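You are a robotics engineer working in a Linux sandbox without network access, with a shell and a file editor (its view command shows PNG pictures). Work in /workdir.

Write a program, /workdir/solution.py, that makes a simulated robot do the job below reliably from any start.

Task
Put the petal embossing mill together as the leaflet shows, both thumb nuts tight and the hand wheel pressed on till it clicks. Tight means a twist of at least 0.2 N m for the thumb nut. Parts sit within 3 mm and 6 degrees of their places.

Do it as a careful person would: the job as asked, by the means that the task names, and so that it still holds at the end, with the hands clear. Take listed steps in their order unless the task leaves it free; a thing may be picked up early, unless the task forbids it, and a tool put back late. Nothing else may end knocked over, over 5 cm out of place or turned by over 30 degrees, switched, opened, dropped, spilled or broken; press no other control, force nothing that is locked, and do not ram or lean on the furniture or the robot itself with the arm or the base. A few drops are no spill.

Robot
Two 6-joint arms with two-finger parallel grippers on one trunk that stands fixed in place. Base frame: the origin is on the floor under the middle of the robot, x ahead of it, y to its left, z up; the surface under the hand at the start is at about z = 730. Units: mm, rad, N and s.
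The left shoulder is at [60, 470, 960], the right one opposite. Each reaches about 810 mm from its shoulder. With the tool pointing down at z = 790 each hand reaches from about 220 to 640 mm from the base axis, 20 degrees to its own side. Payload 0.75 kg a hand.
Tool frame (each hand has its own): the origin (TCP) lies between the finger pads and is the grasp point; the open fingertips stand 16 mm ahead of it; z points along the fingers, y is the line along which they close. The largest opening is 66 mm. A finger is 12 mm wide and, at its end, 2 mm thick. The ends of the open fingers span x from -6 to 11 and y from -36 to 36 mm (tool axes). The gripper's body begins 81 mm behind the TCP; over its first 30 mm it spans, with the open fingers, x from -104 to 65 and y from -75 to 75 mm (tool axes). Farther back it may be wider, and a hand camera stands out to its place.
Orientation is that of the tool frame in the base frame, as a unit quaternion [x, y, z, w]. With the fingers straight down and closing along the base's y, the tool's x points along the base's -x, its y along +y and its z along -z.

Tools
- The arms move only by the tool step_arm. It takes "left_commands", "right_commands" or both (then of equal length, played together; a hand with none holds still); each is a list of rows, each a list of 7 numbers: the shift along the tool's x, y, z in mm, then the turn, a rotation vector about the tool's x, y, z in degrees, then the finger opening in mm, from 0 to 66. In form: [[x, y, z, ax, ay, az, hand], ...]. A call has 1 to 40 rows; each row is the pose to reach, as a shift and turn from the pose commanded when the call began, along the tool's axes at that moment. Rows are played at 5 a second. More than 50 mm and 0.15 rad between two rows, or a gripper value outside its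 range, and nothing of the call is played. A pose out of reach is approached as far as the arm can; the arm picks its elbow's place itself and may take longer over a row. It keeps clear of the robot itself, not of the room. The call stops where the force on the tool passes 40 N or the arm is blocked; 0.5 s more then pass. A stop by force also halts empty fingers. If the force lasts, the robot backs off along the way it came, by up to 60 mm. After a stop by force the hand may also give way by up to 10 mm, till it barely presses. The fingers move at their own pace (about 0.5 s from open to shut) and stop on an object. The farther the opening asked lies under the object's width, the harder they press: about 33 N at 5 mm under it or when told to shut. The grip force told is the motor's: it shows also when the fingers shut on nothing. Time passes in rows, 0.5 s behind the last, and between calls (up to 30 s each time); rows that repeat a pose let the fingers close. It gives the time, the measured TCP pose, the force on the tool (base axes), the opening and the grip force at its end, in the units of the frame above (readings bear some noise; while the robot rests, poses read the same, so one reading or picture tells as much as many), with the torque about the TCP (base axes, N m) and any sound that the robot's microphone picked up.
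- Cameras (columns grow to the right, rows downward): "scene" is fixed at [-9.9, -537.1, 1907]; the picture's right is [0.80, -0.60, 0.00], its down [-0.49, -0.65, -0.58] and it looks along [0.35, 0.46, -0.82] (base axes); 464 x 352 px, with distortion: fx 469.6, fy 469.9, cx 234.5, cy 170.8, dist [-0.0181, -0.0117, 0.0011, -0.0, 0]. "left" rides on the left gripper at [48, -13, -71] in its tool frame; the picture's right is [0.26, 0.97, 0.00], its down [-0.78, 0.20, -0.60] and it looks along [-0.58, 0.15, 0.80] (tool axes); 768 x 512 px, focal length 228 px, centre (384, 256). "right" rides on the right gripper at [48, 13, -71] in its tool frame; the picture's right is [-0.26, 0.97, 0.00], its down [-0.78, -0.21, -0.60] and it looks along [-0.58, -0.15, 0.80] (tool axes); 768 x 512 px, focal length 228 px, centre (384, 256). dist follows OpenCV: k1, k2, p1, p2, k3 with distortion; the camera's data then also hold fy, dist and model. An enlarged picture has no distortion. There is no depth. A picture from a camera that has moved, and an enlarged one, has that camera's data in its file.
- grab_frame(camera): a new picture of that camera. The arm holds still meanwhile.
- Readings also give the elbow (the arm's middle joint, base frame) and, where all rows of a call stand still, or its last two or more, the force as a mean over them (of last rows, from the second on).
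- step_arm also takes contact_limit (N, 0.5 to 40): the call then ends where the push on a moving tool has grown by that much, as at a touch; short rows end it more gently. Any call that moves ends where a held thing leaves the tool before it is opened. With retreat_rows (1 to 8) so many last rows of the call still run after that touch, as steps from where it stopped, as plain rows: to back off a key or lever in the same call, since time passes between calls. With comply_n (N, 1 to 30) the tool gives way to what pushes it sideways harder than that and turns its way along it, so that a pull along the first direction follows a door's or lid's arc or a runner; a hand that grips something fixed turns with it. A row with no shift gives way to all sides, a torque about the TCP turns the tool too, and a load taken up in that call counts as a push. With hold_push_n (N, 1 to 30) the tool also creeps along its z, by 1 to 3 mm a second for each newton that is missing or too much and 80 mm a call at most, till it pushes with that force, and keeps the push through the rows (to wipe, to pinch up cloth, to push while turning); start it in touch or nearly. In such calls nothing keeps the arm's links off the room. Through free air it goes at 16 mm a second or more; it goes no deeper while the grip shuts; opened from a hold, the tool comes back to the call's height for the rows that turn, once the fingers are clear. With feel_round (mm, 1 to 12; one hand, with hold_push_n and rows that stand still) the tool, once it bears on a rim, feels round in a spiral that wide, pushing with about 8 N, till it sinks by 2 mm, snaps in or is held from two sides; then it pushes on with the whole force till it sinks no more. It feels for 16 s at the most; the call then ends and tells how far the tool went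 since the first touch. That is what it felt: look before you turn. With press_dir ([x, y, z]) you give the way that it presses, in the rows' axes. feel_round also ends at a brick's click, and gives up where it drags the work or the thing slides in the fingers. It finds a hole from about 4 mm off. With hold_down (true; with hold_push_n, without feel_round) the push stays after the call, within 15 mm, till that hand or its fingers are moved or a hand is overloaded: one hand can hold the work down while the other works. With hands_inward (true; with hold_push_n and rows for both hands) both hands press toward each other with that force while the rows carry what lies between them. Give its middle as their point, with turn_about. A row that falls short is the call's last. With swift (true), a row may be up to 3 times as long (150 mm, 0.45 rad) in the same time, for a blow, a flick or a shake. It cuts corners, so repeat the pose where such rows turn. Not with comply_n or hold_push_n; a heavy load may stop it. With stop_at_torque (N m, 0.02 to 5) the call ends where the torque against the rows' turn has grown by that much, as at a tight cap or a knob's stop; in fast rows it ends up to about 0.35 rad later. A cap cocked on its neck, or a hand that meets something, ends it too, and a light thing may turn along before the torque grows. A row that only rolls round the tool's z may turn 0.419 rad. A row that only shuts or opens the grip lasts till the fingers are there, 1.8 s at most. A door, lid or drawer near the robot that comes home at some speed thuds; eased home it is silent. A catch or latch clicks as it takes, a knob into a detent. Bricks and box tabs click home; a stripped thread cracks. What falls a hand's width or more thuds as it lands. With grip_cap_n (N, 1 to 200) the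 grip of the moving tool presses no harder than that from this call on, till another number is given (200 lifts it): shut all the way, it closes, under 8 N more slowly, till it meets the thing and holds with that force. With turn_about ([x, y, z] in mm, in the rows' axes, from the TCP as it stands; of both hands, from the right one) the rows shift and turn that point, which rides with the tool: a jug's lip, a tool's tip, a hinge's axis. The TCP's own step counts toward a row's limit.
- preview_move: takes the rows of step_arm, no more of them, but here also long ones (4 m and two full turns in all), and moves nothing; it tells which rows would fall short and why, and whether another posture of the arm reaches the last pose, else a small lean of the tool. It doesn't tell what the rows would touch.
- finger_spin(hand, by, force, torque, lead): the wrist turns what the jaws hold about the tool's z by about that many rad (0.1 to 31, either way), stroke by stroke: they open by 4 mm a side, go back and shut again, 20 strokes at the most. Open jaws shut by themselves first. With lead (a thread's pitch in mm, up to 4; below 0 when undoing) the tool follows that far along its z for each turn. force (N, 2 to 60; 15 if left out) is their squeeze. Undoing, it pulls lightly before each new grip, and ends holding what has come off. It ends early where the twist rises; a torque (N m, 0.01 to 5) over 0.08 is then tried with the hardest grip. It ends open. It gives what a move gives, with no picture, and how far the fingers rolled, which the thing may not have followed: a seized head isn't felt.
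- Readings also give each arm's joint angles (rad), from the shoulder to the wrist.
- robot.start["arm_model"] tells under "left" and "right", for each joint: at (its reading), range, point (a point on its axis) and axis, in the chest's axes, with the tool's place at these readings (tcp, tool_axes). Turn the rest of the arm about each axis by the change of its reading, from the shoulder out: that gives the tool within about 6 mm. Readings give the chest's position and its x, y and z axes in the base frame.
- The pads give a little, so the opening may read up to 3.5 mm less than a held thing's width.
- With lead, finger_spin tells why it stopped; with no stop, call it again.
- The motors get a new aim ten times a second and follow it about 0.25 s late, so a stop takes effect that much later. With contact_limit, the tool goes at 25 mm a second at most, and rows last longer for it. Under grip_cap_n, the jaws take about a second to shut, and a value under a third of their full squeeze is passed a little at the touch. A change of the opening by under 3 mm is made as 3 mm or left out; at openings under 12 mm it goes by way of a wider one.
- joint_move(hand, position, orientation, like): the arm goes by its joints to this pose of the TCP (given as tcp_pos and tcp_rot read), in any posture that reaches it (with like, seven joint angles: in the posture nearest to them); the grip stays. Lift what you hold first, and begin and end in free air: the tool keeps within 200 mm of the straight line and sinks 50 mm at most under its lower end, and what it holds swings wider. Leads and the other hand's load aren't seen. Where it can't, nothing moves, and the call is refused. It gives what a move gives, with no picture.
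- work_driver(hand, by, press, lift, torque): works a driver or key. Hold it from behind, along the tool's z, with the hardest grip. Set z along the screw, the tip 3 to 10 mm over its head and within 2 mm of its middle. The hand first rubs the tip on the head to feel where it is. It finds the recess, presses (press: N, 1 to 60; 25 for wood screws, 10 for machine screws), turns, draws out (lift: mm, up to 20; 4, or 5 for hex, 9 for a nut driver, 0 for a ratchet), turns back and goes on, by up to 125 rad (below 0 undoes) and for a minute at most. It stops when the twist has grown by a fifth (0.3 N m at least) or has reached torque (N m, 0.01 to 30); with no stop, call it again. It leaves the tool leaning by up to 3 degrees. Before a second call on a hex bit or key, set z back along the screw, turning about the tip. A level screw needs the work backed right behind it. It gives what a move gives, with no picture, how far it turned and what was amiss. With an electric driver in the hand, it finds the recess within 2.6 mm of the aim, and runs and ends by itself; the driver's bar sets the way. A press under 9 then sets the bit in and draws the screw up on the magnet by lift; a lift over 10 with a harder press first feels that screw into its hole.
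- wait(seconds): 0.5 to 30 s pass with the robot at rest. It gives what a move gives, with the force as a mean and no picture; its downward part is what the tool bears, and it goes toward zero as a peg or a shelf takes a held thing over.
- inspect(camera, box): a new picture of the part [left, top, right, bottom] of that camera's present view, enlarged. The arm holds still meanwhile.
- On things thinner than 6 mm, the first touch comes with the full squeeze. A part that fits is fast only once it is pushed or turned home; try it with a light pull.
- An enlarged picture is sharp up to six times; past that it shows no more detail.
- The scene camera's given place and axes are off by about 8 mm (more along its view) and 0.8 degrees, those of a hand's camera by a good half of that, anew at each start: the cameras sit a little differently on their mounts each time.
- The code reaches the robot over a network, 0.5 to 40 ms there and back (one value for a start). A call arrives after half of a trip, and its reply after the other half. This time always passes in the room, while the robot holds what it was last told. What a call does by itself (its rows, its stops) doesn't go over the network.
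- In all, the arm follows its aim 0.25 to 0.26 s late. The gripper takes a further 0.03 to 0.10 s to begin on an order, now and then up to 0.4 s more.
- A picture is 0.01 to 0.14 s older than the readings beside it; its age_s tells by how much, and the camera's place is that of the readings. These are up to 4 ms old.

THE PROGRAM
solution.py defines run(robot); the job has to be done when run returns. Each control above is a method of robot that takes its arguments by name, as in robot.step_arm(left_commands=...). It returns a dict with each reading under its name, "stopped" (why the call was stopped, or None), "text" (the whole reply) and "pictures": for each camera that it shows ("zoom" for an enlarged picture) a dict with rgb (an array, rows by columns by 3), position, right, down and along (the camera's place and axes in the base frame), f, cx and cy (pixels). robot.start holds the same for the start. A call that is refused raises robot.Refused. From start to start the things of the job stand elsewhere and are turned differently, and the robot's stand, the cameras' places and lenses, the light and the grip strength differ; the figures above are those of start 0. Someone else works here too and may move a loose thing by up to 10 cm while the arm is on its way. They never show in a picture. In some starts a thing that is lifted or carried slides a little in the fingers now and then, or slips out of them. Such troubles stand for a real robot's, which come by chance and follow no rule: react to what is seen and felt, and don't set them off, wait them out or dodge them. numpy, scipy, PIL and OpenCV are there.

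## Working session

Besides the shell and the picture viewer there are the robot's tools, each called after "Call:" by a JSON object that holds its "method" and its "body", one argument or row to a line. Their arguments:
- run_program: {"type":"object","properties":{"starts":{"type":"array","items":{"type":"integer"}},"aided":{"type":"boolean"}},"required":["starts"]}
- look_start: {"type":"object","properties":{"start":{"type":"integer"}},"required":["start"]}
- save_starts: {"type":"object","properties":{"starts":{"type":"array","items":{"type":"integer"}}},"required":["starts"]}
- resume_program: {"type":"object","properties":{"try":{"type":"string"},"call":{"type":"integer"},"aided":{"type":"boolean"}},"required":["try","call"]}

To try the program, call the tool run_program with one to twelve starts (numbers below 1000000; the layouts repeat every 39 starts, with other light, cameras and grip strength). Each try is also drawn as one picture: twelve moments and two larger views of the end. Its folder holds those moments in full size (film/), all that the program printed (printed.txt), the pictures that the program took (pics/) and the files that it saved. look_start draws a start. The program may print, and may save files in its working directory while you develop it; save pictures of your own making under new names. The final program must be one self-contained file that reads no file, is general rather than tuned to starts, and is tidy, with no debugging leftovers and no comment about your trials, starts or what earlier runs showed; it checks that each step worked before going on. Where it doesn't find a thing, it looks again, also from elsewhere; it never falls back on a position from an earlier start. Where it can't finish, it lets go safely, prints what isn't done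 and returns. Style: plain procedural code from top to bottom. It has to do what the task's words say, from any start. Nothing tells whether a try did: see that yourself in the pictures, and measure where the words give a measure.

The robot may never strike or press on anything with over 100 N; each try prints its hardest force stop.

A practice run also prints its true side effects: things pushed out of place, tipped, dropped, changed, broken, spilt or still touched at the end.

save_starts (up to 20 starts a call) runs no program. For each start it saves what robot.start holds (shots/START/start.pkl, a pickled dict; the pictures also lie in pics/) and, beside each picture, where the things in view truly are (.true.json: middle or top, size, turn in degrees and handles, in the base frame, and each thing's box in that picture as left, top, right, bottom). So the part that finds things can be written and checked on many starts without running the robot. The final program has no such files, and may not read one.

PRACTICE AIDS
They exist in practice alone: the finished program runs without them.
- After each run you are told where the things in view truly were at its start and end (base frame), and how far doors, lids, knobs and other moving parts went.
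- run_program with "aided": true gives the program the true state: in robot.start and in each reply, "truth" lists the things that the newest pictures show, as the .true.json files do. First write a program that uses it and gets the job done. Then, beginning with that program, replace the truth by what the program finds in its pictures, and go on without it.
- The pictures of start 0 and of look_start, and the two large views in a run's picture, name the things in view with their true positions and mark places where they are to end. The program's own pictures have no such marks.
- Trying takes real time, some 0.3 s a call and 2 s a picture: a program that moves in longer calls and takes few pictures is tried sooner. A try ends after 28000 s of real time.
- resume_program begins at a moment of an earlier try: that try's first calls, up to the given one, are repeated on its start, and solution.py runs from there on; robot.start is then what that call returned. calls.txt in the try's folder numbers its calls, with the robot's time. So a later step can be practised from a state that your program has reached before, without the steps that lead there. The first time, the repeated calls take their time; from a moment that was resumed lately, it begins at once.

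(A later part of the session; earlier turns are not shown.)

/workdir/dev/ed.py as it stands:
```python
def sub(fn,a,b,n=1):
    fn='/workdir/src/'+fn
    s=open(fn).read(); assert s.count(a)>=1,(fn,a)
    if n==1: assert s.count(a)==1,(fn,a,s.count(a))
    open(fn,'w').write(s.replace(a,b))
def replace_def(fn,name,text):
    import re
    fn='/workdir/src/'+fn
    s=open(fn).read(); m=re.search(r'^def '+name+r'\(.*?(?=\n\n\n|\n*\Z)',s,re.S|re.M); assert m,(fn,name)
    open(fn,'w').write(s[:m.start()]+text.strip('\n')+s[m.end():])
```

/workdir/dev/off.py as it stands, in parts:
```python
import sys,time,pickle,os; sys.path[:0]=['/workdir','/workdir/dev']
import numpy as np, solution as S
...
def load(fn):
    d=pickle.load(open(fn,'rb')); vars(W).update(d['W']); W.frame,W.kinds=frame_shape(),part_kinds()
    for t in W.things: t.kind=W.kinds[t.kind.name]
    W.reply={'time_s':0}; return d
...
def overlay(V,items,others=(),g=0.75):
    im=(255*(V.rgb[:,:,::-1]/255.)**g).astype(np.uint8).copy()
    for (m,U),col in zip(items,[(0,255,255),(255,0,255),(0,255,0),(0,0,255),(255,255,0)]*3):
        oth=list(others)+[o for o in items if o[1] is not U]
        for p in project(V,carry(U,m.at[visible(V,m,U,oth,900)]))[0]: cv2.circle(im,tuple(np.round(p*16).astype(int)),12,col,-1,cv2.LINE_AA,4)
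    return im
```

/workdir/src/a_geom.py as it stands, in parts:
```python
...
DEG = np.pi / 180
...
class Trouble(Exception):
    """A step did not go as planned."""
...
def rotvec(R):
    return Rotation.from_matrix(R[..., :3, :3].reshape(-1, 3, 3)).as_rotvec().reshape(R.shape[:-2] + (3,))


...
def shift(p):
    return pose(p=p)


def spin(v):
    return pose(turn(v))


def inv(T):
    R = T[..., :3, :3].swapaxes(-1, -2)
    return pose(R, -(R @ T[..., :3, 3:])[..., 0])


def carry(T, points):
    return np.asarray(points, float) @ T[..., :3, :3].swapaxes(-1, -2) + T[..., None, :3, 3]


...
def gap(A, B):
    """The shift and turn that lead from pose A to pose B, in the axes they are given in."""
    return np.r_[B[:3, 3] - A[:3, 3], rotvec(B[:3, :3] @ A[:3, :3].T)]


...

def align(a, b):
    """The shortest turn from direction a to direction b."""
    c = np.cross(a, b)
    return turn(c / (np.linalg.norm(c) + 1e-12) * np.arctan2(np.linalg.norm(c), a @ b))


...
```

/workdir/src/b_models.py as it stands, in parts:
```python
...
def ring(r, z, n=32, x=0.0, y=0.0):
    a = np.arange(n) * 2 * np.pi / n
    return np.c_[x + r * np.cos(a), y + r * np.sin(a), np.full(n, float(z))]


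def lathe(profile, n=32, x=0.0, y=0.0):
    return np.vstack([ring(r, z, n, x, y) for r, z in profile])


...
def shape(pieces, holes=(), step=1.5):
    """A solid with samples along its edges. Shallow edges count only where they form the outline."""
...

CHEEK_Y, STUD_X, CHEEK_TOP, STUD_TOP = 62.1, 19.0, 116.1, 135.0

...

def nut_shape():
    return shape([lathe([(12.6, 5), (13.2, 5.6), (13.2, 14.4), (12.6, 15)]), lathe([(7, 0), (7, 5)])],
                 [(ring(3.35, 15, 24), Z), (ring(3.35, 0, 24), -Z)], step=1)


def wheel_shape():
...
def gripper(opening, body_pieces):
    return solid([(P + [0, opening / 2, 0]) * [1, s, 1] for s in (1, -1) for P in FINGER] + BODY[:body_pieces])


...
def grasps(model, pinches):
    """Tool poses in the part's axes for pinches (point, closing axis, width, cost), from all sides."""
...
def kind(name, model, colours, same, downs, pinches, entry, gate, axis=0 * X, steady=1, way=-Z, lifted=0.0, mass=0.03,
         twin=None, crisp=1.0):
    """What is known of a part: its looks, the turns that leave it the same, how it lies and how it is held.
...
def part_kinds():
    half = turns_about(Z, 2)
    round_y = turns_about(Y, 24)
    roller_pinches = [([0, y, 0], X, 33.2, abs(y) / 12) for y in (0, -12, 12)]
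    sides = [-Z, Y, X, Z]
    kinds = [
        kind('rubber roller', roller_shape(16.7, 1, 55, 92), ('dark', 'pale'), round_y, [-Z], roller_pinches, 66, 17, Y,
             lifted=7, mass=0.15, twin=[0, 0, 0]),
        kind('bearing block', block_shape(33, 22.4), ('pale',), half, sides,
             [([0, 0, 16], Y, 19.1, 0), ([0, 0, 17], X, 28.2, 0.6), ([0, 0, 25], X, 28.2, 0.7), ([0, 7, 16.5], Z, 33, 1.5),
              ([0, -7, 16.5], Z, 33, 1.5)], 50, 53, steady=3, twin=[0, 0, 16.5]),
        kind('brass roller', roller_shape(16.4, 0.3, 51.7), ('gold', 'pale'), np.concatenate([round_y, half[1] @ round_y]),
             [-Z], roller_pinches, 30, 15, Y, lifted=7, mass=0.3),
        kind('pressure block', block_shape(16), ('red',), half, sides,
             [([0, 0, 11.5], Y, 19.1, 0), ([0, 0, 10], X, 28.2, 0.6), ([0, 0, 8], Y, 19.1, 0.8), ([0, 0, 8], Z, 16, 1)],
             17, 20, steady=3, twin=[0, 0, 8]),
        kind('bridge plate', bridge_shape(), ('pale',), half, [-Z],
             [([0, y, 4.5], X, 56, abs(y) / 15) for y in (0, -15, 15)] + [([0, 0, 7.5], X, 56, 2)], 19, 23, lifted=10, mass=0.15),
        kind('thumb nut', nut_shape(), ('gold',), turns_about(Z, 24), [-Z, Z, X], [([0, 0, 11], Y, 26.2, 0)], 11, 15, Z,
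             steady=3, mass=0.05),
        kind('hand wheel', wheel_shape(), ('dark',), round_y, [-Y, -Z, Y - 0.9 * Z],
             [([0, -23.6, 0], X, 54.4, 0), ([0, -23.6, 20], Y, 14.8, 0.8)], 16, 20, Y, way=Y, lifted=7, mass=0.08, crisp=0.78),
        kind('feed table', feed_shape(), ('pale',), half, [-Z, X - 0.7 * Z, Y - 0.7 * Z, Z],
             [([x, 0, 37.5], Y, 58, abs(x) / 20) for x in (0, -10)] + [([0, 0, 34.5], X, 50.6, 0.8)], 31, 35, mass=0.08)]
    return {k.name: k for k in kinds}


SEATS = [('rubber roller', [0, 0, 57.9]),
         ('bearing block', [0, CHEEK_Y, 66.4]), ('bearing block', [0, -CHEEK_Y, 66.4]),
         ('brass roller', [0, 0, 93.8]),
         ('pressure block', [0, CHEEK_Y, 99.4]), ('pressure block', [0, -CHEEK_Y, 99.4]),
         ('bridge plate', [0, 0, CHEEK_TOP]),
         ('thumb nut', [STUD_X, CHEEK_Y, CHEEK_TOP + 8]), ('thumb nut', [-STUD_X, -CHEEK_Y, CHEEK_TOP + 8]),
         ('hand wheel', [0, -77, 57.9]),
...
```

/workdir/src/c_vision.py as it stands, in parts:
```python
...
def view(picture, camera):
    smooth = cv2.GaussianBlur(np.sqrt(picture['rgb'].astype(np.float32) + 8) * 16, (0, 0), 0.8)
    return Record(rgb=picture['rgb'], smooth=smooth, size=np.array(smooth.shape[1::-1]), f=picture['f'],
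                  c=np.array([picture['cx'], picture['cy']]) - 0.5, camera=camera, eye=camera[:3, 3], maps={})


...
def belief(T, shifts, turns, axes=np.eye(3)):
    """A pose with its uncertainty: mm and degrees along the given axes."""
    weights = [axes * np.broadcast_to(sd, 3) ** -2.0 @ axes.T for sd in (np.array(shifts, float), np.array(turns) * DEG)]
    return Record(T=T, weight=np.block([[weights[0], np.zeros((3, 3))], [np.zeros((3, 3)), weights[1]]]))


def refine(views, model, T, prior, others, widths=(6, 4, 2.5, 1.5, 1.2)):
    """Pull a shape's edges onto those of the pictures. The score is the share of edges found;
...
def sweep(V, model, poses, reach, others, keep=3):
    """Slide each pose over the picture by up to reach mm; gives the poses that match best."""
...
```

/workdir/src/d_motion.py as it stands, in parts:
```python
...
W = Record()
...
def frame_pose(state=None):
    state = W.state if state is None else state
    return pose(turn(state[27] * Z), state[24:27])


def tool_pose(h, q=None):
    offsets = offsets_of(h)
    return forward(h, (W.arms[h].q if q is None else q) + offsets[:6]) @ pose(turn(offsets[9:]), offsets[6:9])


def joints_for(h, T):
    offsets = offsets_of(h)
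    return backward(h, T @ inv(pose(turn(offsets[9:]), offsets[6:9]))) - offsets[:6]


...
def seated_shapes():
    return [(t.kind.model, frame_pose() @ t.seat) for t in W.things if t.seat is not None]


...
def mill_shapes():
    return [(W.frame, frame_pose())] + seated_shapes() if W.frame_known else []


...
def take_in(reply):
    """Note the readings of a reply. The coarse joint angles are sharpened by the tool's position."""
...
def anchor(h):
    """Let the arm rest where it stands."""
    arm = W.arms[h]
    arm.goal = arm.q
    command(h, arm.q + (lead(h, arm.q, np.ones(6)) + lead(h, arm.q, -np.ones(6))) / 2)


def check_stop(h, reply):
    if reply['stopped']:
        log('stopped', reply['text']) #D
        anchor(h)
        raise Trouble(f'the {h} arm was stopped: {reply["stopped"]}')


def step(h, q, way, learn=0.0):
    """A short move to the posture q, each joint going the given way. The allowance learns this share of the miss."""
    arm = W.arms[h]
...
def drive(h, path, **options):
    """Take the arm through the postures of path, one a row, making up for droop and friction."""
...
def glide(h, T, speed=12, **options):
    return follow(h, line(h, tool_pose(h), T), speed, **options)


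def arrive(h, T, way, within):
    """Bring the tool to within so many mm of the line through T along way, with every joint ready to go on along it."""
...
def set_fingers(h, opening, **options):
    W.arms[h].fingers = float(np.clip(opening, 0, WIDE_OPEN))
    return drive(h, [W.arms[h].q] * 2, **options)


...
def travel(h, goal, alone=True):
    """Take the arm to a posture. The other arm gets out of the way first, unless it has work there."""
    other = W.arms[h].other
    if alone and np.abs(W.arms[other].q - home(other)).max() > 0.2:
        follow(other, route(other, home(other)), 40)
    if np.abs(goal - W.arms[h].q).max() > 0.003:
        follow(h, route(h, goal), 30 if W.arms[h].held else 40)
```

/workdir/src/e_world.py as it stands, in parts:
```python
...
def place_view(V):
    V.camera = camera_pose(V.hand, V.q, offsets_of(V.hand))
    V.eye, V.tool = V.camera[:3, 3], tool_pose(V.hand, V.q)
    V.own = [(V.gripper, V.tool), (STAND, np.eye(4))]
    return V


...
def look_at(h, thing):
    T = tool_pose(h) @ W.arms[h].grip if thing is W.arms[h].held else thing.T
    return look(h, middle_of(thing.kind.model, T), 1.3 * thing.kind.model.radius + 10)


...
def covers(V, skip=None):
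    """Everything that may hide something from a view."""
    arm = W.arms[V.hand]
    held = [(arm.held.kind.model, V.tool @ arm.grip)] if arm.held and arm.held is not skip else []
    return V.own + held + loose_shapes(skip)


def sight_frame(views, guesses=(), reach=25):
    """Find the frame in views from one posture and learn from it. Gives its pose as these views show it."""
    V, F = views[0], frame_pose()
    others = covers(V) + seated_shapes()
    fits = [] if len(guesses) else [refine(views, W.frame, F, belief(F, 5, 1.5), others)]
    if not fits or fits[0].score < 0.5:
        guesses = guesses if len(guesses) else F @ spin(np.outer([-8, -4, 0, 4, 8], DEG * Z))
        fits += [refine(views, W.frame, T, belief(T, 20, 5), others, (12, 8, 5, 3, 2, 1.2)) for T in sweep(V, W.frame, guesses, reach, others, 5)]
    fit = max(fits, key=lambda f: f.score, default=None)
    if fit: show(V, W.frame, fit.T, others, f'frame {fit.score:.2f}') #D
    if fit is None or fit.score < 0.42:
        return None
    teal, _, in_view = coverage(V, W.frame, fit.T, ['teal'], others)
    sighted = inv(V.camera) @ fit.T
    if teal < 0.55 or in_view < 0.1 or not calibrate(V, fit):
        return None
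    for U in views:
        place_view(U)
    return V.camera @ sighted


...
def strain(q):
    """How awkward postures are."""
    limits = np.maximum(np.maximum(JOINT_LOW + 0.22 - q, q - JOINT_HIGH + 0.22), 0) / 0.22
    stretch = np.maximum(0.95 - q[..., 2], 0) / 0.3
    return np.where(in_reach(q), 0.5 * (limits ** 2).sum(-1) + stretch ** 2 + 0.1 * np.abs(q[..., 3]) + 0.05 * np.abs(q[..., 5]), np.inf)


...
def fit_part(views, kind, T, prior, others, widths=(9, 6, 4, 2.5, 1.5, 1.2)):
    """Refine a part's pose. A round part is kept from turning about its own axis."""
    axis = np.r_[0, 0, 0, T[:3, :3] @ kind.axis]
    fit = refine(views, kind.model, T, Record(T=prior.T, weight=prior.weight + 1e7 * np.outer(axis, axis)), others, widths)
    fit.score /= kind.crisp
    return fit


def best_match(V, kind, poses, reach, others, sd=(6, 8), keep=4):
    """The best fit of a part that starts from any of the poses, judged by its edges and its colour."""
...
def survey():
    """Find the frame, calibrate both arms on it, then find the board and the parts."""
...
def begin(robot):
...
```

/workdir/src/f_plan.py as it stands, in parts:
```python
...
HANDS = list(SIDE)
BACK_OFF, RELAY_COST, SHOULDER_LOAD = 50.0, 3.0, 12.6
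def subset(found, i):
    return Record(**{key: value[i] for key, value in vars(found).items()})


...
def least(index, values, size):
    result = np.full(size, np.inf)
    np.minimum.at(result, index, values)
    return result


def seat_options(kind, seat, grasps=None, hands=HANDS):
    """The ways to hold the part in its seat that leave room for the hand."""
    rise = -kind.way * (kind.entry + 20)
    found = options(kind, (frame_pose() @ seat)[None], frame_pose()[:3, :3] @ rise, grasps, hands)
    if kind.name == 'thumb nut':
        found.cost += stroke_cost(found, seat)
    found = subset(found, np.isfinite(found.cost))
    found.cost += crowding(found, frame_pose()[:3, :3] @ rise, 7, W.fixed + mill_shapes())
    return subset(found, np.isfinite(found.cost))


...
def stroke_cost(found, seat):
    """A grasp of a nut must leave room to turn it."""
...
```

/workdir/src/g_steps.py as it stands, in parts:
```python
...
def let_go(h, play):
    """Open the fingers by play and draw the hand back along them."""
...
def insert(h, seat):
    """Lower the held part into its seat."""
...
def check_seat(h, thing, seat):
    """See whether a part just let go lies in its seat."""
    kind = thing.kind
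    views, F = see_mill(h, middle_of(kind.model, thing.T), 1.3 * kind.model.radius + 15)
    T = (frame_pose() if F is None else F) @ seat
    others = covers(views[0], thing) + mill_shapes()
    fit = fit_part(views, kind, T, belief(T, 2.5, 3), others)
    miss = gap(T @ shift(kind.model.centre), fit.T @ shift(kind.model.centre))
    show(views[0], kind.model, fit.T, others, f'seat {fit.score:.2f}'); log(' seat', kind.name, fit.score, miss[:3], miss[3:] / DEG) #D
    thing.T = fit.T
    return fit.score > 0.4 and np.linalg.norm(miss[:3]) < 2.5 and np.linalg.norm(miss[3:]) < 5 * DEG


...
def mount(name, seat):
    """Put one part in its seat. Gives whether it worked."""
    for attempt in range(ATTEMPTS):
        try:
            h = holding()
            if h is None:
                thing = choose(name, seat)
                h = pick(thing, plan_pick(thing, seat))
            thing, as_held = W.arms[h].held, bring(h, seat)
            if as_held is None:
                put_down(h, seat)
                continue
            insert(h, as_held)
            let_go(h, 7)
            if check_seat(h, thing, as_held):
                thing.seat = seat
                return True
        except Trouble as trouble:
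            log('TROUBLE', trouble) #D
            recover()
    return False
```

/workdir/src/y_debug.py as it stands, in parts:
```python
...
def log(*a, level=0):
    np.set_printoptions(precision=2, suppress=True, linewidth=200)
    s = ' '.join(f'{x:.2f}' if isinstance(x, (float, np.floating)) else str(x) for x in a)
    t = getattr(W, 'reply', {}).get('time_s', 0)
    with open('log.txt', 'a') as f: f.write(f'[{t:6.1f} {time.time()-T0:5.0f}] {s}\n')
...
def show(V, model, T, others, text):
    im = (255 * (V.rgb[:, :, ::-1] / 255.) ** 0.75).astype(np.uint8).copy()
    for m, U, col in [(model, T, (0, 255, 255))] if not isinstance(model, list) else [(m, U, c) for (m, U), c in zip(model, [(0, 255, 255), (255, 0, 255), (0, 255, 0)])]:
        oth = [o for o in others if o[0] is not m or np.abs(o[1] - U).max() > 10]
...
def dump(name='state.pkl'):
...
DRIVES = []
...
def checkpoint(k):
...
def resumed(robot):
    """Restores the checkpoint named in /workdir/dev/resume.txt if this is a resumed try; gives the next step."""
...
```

```bash
cd /workdir && cat > dev/t_nut.py <<'E'
from off import *
d=load('/workdir/runs/015_start7/state.pkl'); kept=d['kept']
import glob,json
fs=[f for f in sorted(glob.glob('/workdir/runs/015_start7/pics/*zoom.png'))]
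def gv(n,f):
    k=kept[n]; j=json.load(open(f[:-3]+'json')); assert abs(j['f']-k['f'])<1,(f,j['f'],k['f'])
    j['rgb']=cv2.imread(f)[:,:,::-1].copy()
    V=view(j,np.eye(4)); V.hand,V.tint,V.q,V.gripper,V.n=k['hand'],k['tint'],k['q'],gripper(k['opening'],1),n
    W.state=k['state'].copy(); return place_view(V)
Vs=[gv(0,fs[0]),gv(1,fs[1])]
def poly(r,c=0.6,lo=5,hole=3.35):
    return shape([lathe([(r-c,lo),(r,lo+c),(r,15-c),(r-c,15)],14),lathe([(7,0),(7,lo)])],[(ring(hole,15,16),Z)],step=1)
T0=shift([280,379,739.])
best=None
for a in range(0,26,4):
    m=poly(13.4)
    for T in sweep(Vs[1],m,[T0@spin(a*DEG*Z)],15,Vs[1].own):
        f=refine(Vs[1:],m,T,belief(T,10,5),Vs[1].own,(9,6,4,2.5,1.5,1.2))
        if best is None or f.score>best.score: best=f
print(best.score,best.T[:3,3],best.T[:3,2])
for r in (13.1,13.3,13.5,13.7):
  for lo in (4,5,6):
    m=poly(r,lo=lo)
    fs_=[refine([V],m,best.T,belief(best.T,10,5),V.own,(9,6,4,2.5,1.5,1.2)) for V in Vs]
    print(r,lo,[round(f.score,3) for f in fs_],[f.T[:3,3] for f in fs_],fs_[1].T[:3,2])
for r in (13.0,13.1,13.2,13.3):
    m=shape([lathe([(r-.6, 5), (r, 5.6), (r, 14.4), (r-.6, 15)]), lathe([(7, 0), (7, 5)])],[(ring(3.35, 15, 24), Z)], step=1)
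    fs_=[refine([V],m,best.T,belief(best.T,10,[5,5,0.01]),V.own,(9,6,4,2.5,1.5,1.2)) for V in Vs]
    print('round',r,[round(f.score,3) for f in fs_],[f.T[:3,3] for f in fs_],fs_[1].T[:3,2])
E
cd dev && python t_nut.py
```

```text
0.7345373790858681 [279.73 378.18 741.87] [-0. -0.  1.]
13.1 4 [np.float64(0.635), np.float64(0.62)] [array([279.15, 378.44, 743.93]), array([279.29, 378.28, 743.34])] [-0.03  0.    1.  ]
13.1 5 [np.float64(0.651), np.float64(0.7)] [array([278.65, 378.54, 744.42]), array([278.76, 378.38, 743.85])] [-0.01  0.    1.  ]
13.1 6 [np.float64(0.607), np.float64(0.651)] [array([278.09, 378.64, 745.1 ]), array([278.18, 378.5 , 744.43])] [ 0.01 -0.    1.  ]
13.3 4 [np.float64(0.66), np.float64(0.657)] [array([279.87, 378.25, 742.14]), array([279.94, 378.14, 742.01])] [-0.02  0.    1.  ]
13.3 5 [np.float64(0.666), np.float64(0.726)] [array([279.37, 378.34, 742.63]), array([279.4 , 378.25, 742.53])] [-0.  0.  1.]
13.3 6 [np.float64(0.617), np.float64(0.661)] [array([278.78, 378.44, 743.36]), array([278.83, 378.36, 743.1 ])] [ 0.01 -0.    1.  ]
13.5 4 [np.float64(0.679), np.float64(0.685)] [array([280.58, 378.05, 740.36]), array([280.6 , 378.  , 740.68])] [-0.02  0.    1.  ]
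13.5 5 [np.float64(0.684), np.float64(0.737)] [array([280.08, 378.14, 740.86]), array([280.05, 378.11, 741.2 ])] [-0. -0.  1.]
13.5 6 [np.float64(0.622), np.float64(0.665)] [array([279.49, 378.23, 741.61]), array([279.49, 378.21, 741.78])] [ 0.02 -0.    1.  ]
13.7 4 [np.float64(0.687), np.float64(0.704)] [array([281.29, 377.85, 738.57]), array([281.25, 377.86, 739.35])] [-0.02  0.    1.  ]
13.7 5 [np.float64(0.697), np.float64(0.742)] [array([280.77, 377.94, 739.12]), array([280.7 , 377.97, 739.89])] [ 0. -0.  1.]
13.7 6 [np.float64(0.617), np.float64(0.652)] [array([280.19, 378.03, 739.85]), array([280.16, 378.07, 740.46])] [ 0.02 -0.    1.  ]
round 13.0 [np.float64(0.568), np.float64(0.602)] [array([278.94, 378.46, 743.6 ]), array([279.05, 378.31, 743.19])] [-0.  0.  1.]
round 13.1 [np.float64(0.58), np.float64(0.614)] [array([279.3 , 378.36, 742.71]), array([279.38, 378.24, 742.54])] [-0.  0.  1.]
round 13.2 [np.float64(0.589), np.float64(0.629)] [array([279.65, 378.26, 741.83]), array([279.71, 378.17, 741.88])] [-0.  0.  1.]
round 13.3 [np.float64(0.597), np.float64(0.638)] [array([280.01, 378.17, 740.93]), array([280.04, 378.1 , 741.21])] [-0.  0.  1.]
```

```bash
cd /workdir && python - <<'E'
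s=open('dev/t_nut.py').read()
s=s[:s.index('for r in (13.1,13.3')]+'''
for c in (0.3,0.45,0.6,0.8):
  for hole in (3.2,3.3,3.4):
    m=poly(13.5,c,5,hole)
    fs_=[refine([V],m,best.T,belief(best.T,10,5),V.own,(9,6,4,2.5,1.5,1.2)) for V in Vs]
    print(c,hole,[round(float(f.score),3) for f in fs_],[f.T[:3,3] for f in fs_],fs_[1].T[:3,2])
r=13.25
for c in (0.3,0.45,0.6):
    m=shape([lathe([(r-c, 5), (r, 5+c), (r, 15-c), (r-c, 15)]), lathe([(7, 0), (7, 5)])],[(ring(3.3, 15, 24), Z)], step=1)
    fs_=[refine([V],m,best.T,belief(best.T,10,[5,5,0.01]),V.own,(9,6,4,2.5,1.5,1.2)) for V in Vs]
    print('round',c,[round(float(f.score),3) for f in fs_],[f.T[:3,3] for f in fs_],fs_[1].T[:3,2])
m=poly(13.5,.5,5,3.3); f=refine(Vs[1:],m,best.T,belief(best.T,10,5),Vs[1].own,(9,6,4,2.5,1.5,1.2))
cv2.imwrite('/workdir/pics/m.png',cv2.resize(overlay(Vs[1],[(m,f.T)])[100:420,230:540],None,fx=3,fy=3))
'''
open('dev/t_nut2.py','w').write(s)
E
cd dev && python t_nut2.py
```

```text
0.7345373790858681 [279.73 378.18 741.87] [-0. -0.  1.]
0.3 3.2 [0.677, 0.673] [array([280.19, 378.11, 740.17]), array([280.27, 378.04, 740.47])] [ 0.01 -0.    1.  ]
0.3 3.3 [0.705, 0.701] [array([280.19, 378.11, 740.15]), array([280.27, 378.04, 740.46])] [ 0.01 -0.    1.  ]
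0.3 3.4 [0.709, 0.704] [array([280.2 , 378.12, 740.13]), array([280.27, 378.04, 740.45])] [ 0.01 -0.    1.  ]
0.45 3.2 [0.72, 0.759] [array([280.12, 378.13, 740.56]), array([280.15, 378.08, 740.85])] [ 0. -0.  1.]
0.45 3.3 [0.744, 0.785] [array([280.12, 378.14, 740.55]), array([280.15, 378.07, 740.85])] [ 0. -0.  1.]
0.45 3.4 [0.738, 0.783] [array([280.12, 378.13, 740.53]), array([280.15, 378.08, 740.84])] [ 0. -0.  1.]
0.6 3.2 [0.665, 0.714] [array([280.07, 378.14, 740.89]), array([280.05, 378.11, 741.22])] [-0.  0.  1.]
0.6 3.3 [0.686, 0.738] [array([280.07, 378.14, 740.87]), array([280.05, 378.11, 741.21])] [-0. -0.  1.]
0.6 3.4 [0.676, 0.728] [array([280.08, 378.14, 740.85]), array([280.06, 378.11, 741.2 ])] [-0. -0.  1.]
0.8 3.2 [0.51, 0.535] [array([279.99, 378.11, 741.29]), array([279.96, 378.12, 741.64])] [-0.01  0.    1.  ]
0.8 3.3 [0.527, 0.558] [array([279.99, 378.12, 741.25]), array([279.95, 378.13, 741.64])] [-0.01  0.    1.  ]
0.8 3.4 [0.517, 0.544] [array([279.99, 378.12, 741.21]), array([279.94, 378.12, 741.63])] [-0.01  0.    1.  ]
round 0.3 [0.653, 0.649] [array([279.98, 378.16, 740.67]), array([280.07, 378.11, 740.87])] [ 0.01 -0.    1.  ]
round 0.45 [0.656, 0.685] [array([279.89, 378.22, 741.13]), array([279.97, 378.12, 741.25])] [ 0. -0.  1.]
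round 0.6 [0.604, 0.644] [array([279.83, 378.22, 741.4 ]), array([279.87, 378.14, 741.55])] [-0.  0.  1.]
```

View /workdir/pics/m.png

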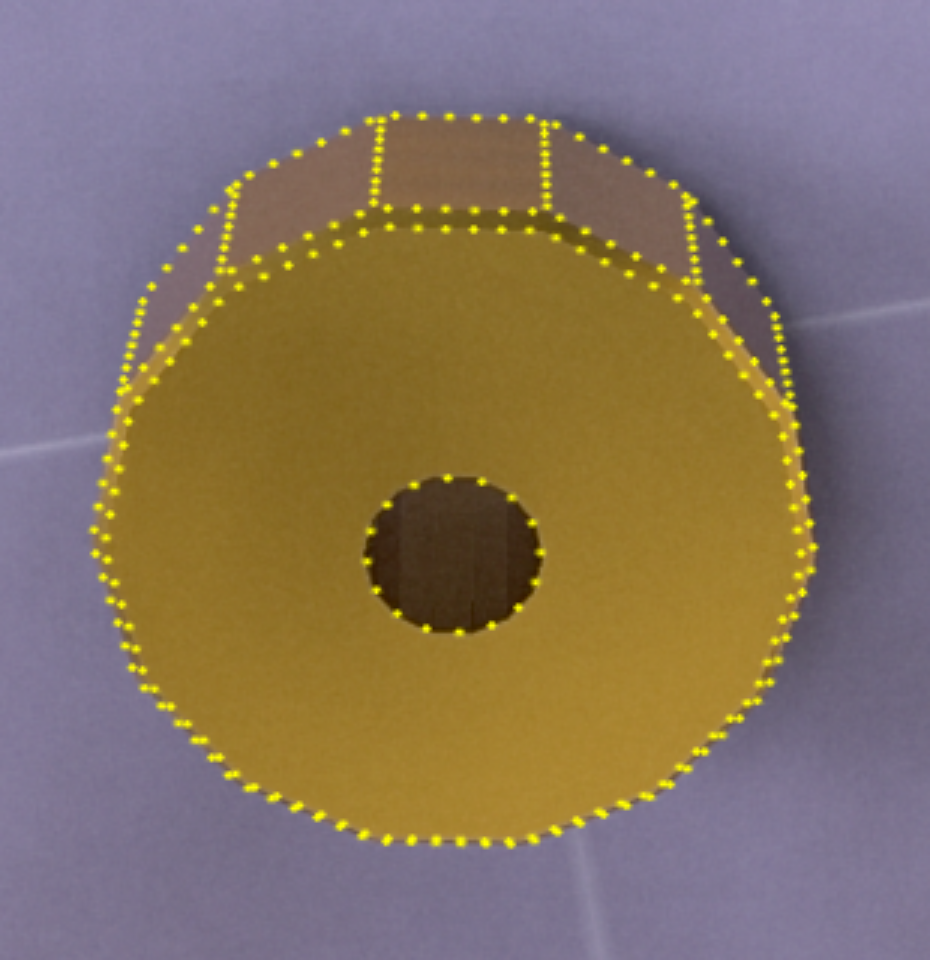

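```bash
cd /workdir && python - <<'E'
import sys; sys.path.insert(0,'dev')
from ed import *
replace_def('b_models.py','nut_shape','''
def nut_shape():
    return shape([lathe([(12.8, 5), (13.27, 5.45), (13.27, 14.55), (12.8, 15)]), lathe([(7, 0), (7, 5)])],
                 [(ring(3.33, 15, 24), Z), (ring(3.33, 0, 24), -Z)], step=1)
''')
sub('b_models.py','''[([0, 0, 11], Y, 26.2, 0)], 11, 15, Z,
             steady=3, mass=0.05),''','''[([0, 0, 10.5], Y, 26.4, 0)], 6, 9, Z,
             steady=3, mass=0.05, crisp=0.8),''')
sub('b_models.py','''[STUD_X, CHEEK_Y, CHEEK_TOP + 8]), ('thumb nut', [-STUD_X, -CHEEK_Y, CHEEK_TOP + 8]),''','''[STUD_X, CHEEK_Y, THREAD_TOP]), ('thumb nut', [-STUD_X, -CHEEK_Y, THREAD_TOP]),''')
sub('b_models.py','''CHEEK_Y, STUD_X, CHEEK_TOP, STUD_TOP = 62.1, 19.0, 116.1, 135.0''','''CHEEK_Y, STUD_X, CHEEK_TOP, BRIDGE_TOP, THREAD_TOP, STUD_TOP = 62.1, 19.0, 116.1, 124.1, 130.0, 135.0''')
sub('e_world.py','stretch = np.maximum(0.95 - q[..., 2], 0) / 0.3','stretch = np.maximum(1.1 - q[..., 2], 0) / 0.38')
sub('e_world.py','''    for U in views:
        place_view(U)
    return V.camera @ sighted''','''    for U in views:
        place_view(U)
    return refine(views, W.frame, V.camera @ sighted, belief(frame_pose(), 0.35, 0.1), covers(V) + seated_shapes(), (2, 1.2)).T''')
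replace_def('d_motion.py','check_stop','''
def check_stop(h, reply):
    """Any stop is a trouble, but for one at a torque that was asked for."""
    if reply['stopped']:
        log('stopped', reply['stopped'], W.arms[h].force, W.arms[h].torque, W.arms[h].q) #D
        anchor(h)
        if 'torque grew' not in reply['stopped']:
            raise Trouble(f'the {h} arm was stopped: {reply["stopped"]}')
''')
sub('d_motion.py','''        check_stop(h, reply)
    return reply''','''        check_stop(h, reply)
        if reply['stopped']:
            break
    return reply''')
sub('f_plan.py','''    if kind.name == 'thumb nut':
        found.cost += stroke_cost(found, seat)
    found = subset(found, np.isfinite(found.cost))
''','')
replace_def('f_plan.py','stroke_cost','''
def plan_strokes(kind, seat):
    """The easiest wide stroke round a stud: the hand, its pose on the nut at the start, and the angle."""
    found, n = seat_options(kind, seat), len(kind.same)
    lean = np.arccos(np.clip(-found.T[:, 2, 2], -1, 1))
    cost = least((found.hand, found.grasp, found.same), found.cost + lean, (2, len(kind.grasps), n))
    steps = np.arange(3, n // 2 + 1)
    total = np.array([np.max([np.roll(cost, k, 2) for k in range(s + 1)], 0) + 9 / s for s in steps])
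    for i in np.argsort(total, axis=None)[:np.isfinite(total).sum()]:
        s, hand, grasp, same = np.unravel_index(i, total.shape)
        hold, angle = frame_pose() @ seat @ kind.same[same] @ kind.grasps[grasp], -2 * np.pi * steps[s] / n
        centre = (frame_pose() @ seat)[:3, 3]
        q = joints_for(HANDS[hand], arc(hold, centre, angle))
        if np.abs(np.diff(q, axis=0)).max() < 0.25:
            log('strokes', HANDS[hand], total.ravel()[i], 'angle', angle / DEG, 'tool z', hold[:3, 2], 'x', hold[:3, 0], 'q', q[0], q[len(q) // 2], q[-1]) #D
            return HANDS[hand], shift(-centre) @ hold, angle
    raise Trouble('there is no room to turn the thumb nut')
''')
sub('a_geom.py','''def align(a, b):''','''def arc(T, centre, angle):
    """Poses that take T round an upright axis through centre, at most six degrees apart."""
    return shift(centre) @ spin(np.outer(np.linspace(0, angle, int(abs(angle) / (6 * DEG)) + 2), Z)) @ shift(-centre) @ T


def align(a, b):''')
E
cat > src/h_finish.py <<'E'


# ---------------------------------------------------------------- screwing a nut down

TWIST, MOST_TURNS = 0.33, 9.5


def see_nut(h, thing):
    """Where the nut sits on its stud, as this hand's camera sees it."""
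    V = look_at(h, thing)
    others, upright = covers(V, thing) + mill_shapes(), shift(thing.T[:3, 3])
    fit = fit_part([V], thing.kind, upright, belief(upright, 3, 0.5), others, (14, 9, 6, 4, 2.5, 1.5, 1.2))
    if fit.score < 0.5:
        fit = best_match(V, thing.kind, [upright], 12, others)
    show(V, thing.kind.model, fit.T, others, f'nut {fit.score:.2f}') #D
    if fit.score < 0.45:
        raise Trouble('the thumb nut is not to be seen on its stud')
    thing.T = fit.T
    return fit.T[:3, 3]


def stroke(h, centre, angle):
    """Grip the nut and turn it, bearing down a little. Gives how far it went and whether it resisted."""
    arm = W.arms[h]
    set_fingers(h, 0)
    log('  closed', arm.opening, arm.force, arm.torque) #D
    if abs(arm.opening - arm.width + 1.5) > 3:
        raise Trouble('the fingers missed the thumb nut')
    start = tool_pose(h)
    poses = arc(start, centre, angle)
    poses[:, 2, 3] -= np.minimum(0.5 * np.arange(len(poses)), 1.5)
    reply = drive(h, joints_for(h, poses[1:]), stop_at_torque=TWIST)
    done = rotvec(inv(poses[len(poses) // 2]) @ tool_pose(h)) @ start[2, :3] + angle * (len(poses) // 2) / (len(poses) - 1)
    twist = np.dot(reply[h + '_wrist_torque'], tool_pose(h)[:3, 2]) / tool_pose(h)[2, 2]
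    log('  stroke', done / DEG, 'miss', gap(tool_pose(h), poses[-1])[:3], gap(tool_pose(h), poses[-1])[3:] / DEG, 'F', reply[h + '_ft_force'], 'M', reply[h + '_wrist_torque'], 'twist', twist, arm.opening, reply['stopped']) #D
    return done, bool(reply['stopped'])


def tighten(thing, seat):
    """Screw a nut down stroke by stroke, until it sits on the bridge and resists twice running."""
    h, hold, angle = plan_strokes(thing.kind, seat)
    arm, turned, resisted = W.arms[h], 0.0, 0
    arm.width, arm.fingers = thing.kind.widths[0], thing.kind.widths[0] + 13
    travel(h, joints_for(h, shift(thing.T[:3, 3]) @ hold @ shift(-BACK_OFF * Z)))
    glide(h, shift(see_nut(h, thing)) @ hold @ shift(-12 * Z), 8)
    try:
        while resisted < 2 and -turned < 2 * np.pi * MOST_TURNS:
            centre = see_nut(h, thing)
            miss = gap(tool_pose(h), shift(centre) @ hold)
            log(' nut at', carry(inv(frame_pose()), [centre])[0], 'turned', turned / DEG, 'miss', miss[:3], miss[3:] / DEG); truth_log(h) #D
            if np.linalg.norm(miss[:3]) > 2:
                arrive(h, shift(centre) @ hold, hold[:3, 2], 1.2)
            done, stopped = stroke(h, centre, angle)
            turned += done
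            resisted = resisted + 1 if stopped and (resisted == 0 or -done < 35 * DEG) else int(stopped)
            set_fingers(h, arm.width + 13)
            if resisted < 2:
                drive(h, joints_for(h, arc(shift(centre) @ hold, centre, done)[::-1]))
    finally:
        let_go(h, 13)
    lowered = shift((BRIDGE_TOP - THREAD_TOP) * Z) @ seat
    if resisted < 2 or not check_seat(h, thing, lowered):
        raise Trouble('the thumb nut does not come tight')
    return lowered
E
cat >> src/y_debug.py <<'E'
def truth_log(h):
    if 'truth' in W.robot.start:
        r = W.robot.inspect(camera=h, box=[234, 156, 534, 356])
        log('   truth', [(t['name'][:5], t['centre'], t.get('yaw'), t.get('tilt')) for t in r.get('truth', []) if t['name'] in ('thumb nut', 'mill frame', 'hand wheel', 'rubber roller') and t['centre'][2] > 780])
E
cat > src/z_test2.py <<'E'


def run(robot):
    try:
        first = resumed(robot)
        if first is None:
            begin(robot)
            survey()
            take_in(robot.wait(seconds=0.5)); checkpoint(0)
        for k, (name, place) in list(enumerate(SEATS))[first or 0:LAST]:
            log('=====', k, name)
            if not mount(name, shift(place)):
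                print('not done:', name); break
            take_in(robot.wait(seconds=0.5)); checkpoint(k + 1)
    except Trouble as t:
        log('TROUBLE', t)
    finally:
        dump(); pickle.dump(DRIVES, open('drives.pkl', 'wb'))
LAST = 9
E
python - <<'E'
import sys; sys.path.insert(0,'/workdir/dev')
from ed import *
sub('g_steps.py',"""                thing.seat = seat
                return True""","""                thing.seat = tighten(thing, seat) if name == 'thumb nut' else seat
                return True""")
sub('g_steps.py',"""    miss = gap(T @ shift(kind.model.centre), fit.T @ shift(kind.model.centre))
    show(views[0]""","""    miss = gap(T @ shift(kind.model.centre), fit.T @ shift(kind.model.centre))
    miss[3:] -= T[:3, :3] @ kind.axis * (miss[3:] @ T[:3, :3] @ kind.axis)
    show(views[0]""")
E
./build.sh z_test2.py; cat > dev/t_str.py <<'E'
from off import *
d=load('/workdir/runs/014_start7/state_7.pkl')
k=W.kinds['thumb nut']
for X_,Y_ in [(460,30),(560,30),(560,80),(510,80),(410,180),(560,180),(410,30)]:
    W.state[24:26]=X_,Y_
    for name,p in SEATS[7:9]:
        t=time.time(); print(X_,Y_,end=' '); plan_strokes(k,shift(p))
print(time.time()-t)
E
cd dev; python t_str.py
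```

```text
1829 ../solution.py
460 30 strokes left 1.73 angle -120.00 tool z [ 0.25  0.07 -0.97] x [-0.93 -0.25 -0.26] q [ 0.82  0.74  1.04 -0.27  1.26  1.18] [ 0.74  0.64  1.22 -0.01  1.04 -0.02] [ 0.66  0.76  1.    0.22  1.3  -1.2 ]
460 30 strokes right 2.04 angle -105.00 tool z [-0.1   0.37 -0.92] x [ 0.24 -0.89 -0.38] q [ 0.74  0.75  1.03  0.37  1.19 -1.19] [ 0.85  0.61  1.3   0.04  0.83 -0.08] [ 0.97  0.71  1.11 -0.36  1.1   1.11]
560 30 strokes left 3.03 angle -75.00 tool z [ 0.61 -0.   -0.79] x [-0.79  0.   -0.61] q [ 0.77  0.81  1.03 -0.6   0.9   1.08] [ 0.62  0.7   1.23  0.08  0.57 -0.12] [ 0.49  0.82  0.99  0.56  0.94 -1.04]
560 30 strokes right 3.38 angle -75.00 tool z [ 0.16  0.59 -0.79] x [-0.21 -0.77 -0.61] q [ 0.62  0.81  1.01  0.53  0.85 -0.93] [ 0.77  0.72  1.19 -0.17  0.58  0.29] [ 0.89  0.88  0.89 -0.59  0.99  1.13]
560 80 strokes left 2.58 angle -90.00 tool z [ 0.48  0.13 -0.87] x [-0.84 -0.22 -0.5 ] q [ 0.71  0.81  0.98 -0.51  1.1   1.18] [ 0.57  0.66  1.25 -0.02  0.72  0.03] [ 0.44  0.78  1.03  0.43  1.04 -1.01]
560 80 strokes left 3.62 angle -60.00 tool z [ 0.59 -0.16 -0.79] x [-0.77  0.21 -0.61] q [ 0.87  0.84  0.97 -0.51  0.84  0.88] [ 0.75  0.76  1.11  0.01  0.63 -0.02] [ 0.64  0.86  0.93  0.48  0.89 -0.86]
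510 80 strokes left 1.91 angle -105.00 tool z [ 0.25  0.07 -0.97] x [-0.93 -0.25 -0.26] q [ 0.69  0.75  1.02 -0.25  1.24  1.05] [ 0.61  0.67  1.16 -0.02  1.06 -0.01] [ 0.54  0.76  0.99  0.21  1.27 -1.05]
510 80 strokes left 2.70 angle -90.00 tool z [ 0.61 -0.   -0.79] x [-0.79  0.   -0.61] q [ 0.98  0.8   1.03 -0.67  1.01  1.29] [ 0.81  0.63  1.35  0.01  0.52 -0.02] [ 0.66  0.78  1.07  0.6   0.97 -1.16]
410 180 strokes left 0.89 angle -180.00 tool z [ 0.  0. -1.] x [-0.5  -0.86 -0.  ] q [ 0.55  0.37  1.64 -0.03  1.14  1.64] [ 0.56  0.38  1.63 -0.03  1.14  0.08] [ 0.57  0.37  1.65 -0.03  1.13 -1.49]
410 180 strokes left 0.89 angle -180.00 tool z [ 0.  0. -1.] x [-0.71 -0.71 -0.  ] q [ 0.82  0.53  1.39 -0.03  1.24  1.64] [ 0.82  0.54  1.37 -0.03  1.25  0.08] [ 0.83  0.53  1.39 -0.03  1.23 -1.49]
560 180 strokes left 1.80 angle -105.00 tool z [ 0.22  0.13 -0.97] x [-0.84 -0.48 -0.26] q [ 0.5   0.74  1.04 -0.26  1.25  1.12] [ 0.42  0.65  1.2  -0.04  1.04  0.07] [ 0.35  0.73  1.05  0.2   1.23 -0.99]
560 180 strokes left 2.23 angle -105.00 tool z [ 0.48  0.13 -0.87] x [-0.84 -0.22 -0.5 ] q [ 0.79  0.76  1.07 -0.54  1.1   1.28] [ 0.63  0.6   1.36 -0.01  0.67  0.01] [ 0.49  0.77  1.04  0.48  1.13 -1.22]
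410 30 strokes left 0.92 angle -180.00 tool z [ 0.  0. -1.] x [-0.71 -0.71 -0.  ] q [ 0.8   0.69  1.1  -0.03  1.36  1.62] [ 0.8   0.7   1.08 -0.03  1.37  0.06] [ 0.81  0.69  1.11 -0.03  1.36 -1.51]
410 30 strokes right 1.36 angle -180.00 tool z [ 0.  0. -1.] x [-0.26 -0.97 -0.  ] q [ 0.93  0.79  0.92  0.    1.43 -0.36] [0.92 0.77 0.95 0.   1.4  1.2 ] [ 0.93  0.76  0.98 -0.01  1.39  2.78]
1.338365077972412
```

Call:
{"method": "resume_program", "body": {
  "try": "014_start7",
  "call": 348,
  "aided": true
}}

```text
start 7: the program ran to its end; ended at 1066 s after 351 calls; force stops 0; side effects: none; picture: runs/018_start7/film.png
truly, at the start (base frame, mm): rubber roller middle [340.0, 310.0, 763.0], turned 124.0 degrees; brass vein roller middle [340.0, -260.0, 763.0], turned -173.0 degrees; bearing block middle [441.0, 380.0, 755.0], turned -82.0 degrees; pressure block middle [392.0, 235.0, 747.0], turned -61.0 degrees; bearing block middle [444.0, -100.0, 755.0], turned 45.0 degrees; pressure block middle [564.0, -294.0, 747.0], turned -130.0 degrees; bridge plate middle [520.0, 300.0, 753.0], turned -90.0 degrees; feed table middle [336.0, 34.0, 761.0], turned -9.0 degrees; thumb nut middle [280.0, 379.0, 746.0], turned 40.0 degrees; thumb nut middle [578.0, -197.0, 746.0], turned 38.0 degrees; hand wheel middle [500.0, -306.0, 773.0], turned 90.0 degrees; mill frame middle [446.0, 30.0, 806.0], turned -90.0 degrees; purple craft board middle [430.0, 30.0, 751.0], turned -90.0 degrees; embossing mill leaflet middle [742.0, -21.0, 863.0], turned -86.0 degrees
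truly, at the end (base frame, mm): rubber roller middle [463.0, 20.0, 797.0], turned 0.0 degrees; brass vein roller middle [464.0, 30.0, 833.0], turned 0.0 degrees; bearing block middle [463.0, -33.0, 822.0], turned -90.0 degrees; pressure block middle [463.0, -33.0, 846.0], turned -90.0 degrees; bridge plate middle [463.0, 28.0, 859.0], turned -90.0 degrees; feed table middle [337.0, 34.0, 761.0], turned -9.0 degrees; thumb nut middle [482.0, 91.0, 870.0], turned -161.0 degrees; thumb nut middle [444.0, -33.0, 870.0], turned 24.0 degrees; hand wheel middle [501.0, -306.0, 773.0], turned 90.0 degrees; mill frame middle [449.0, 29.0, 806.0], turned -90.0 degrees; purple craft board middle [431.0, 30.0, 751.0], turned -90.0 degrees; embossing mill leaflet middle [742.0, -21.0, 863.0], turned -86.0 degrees
```

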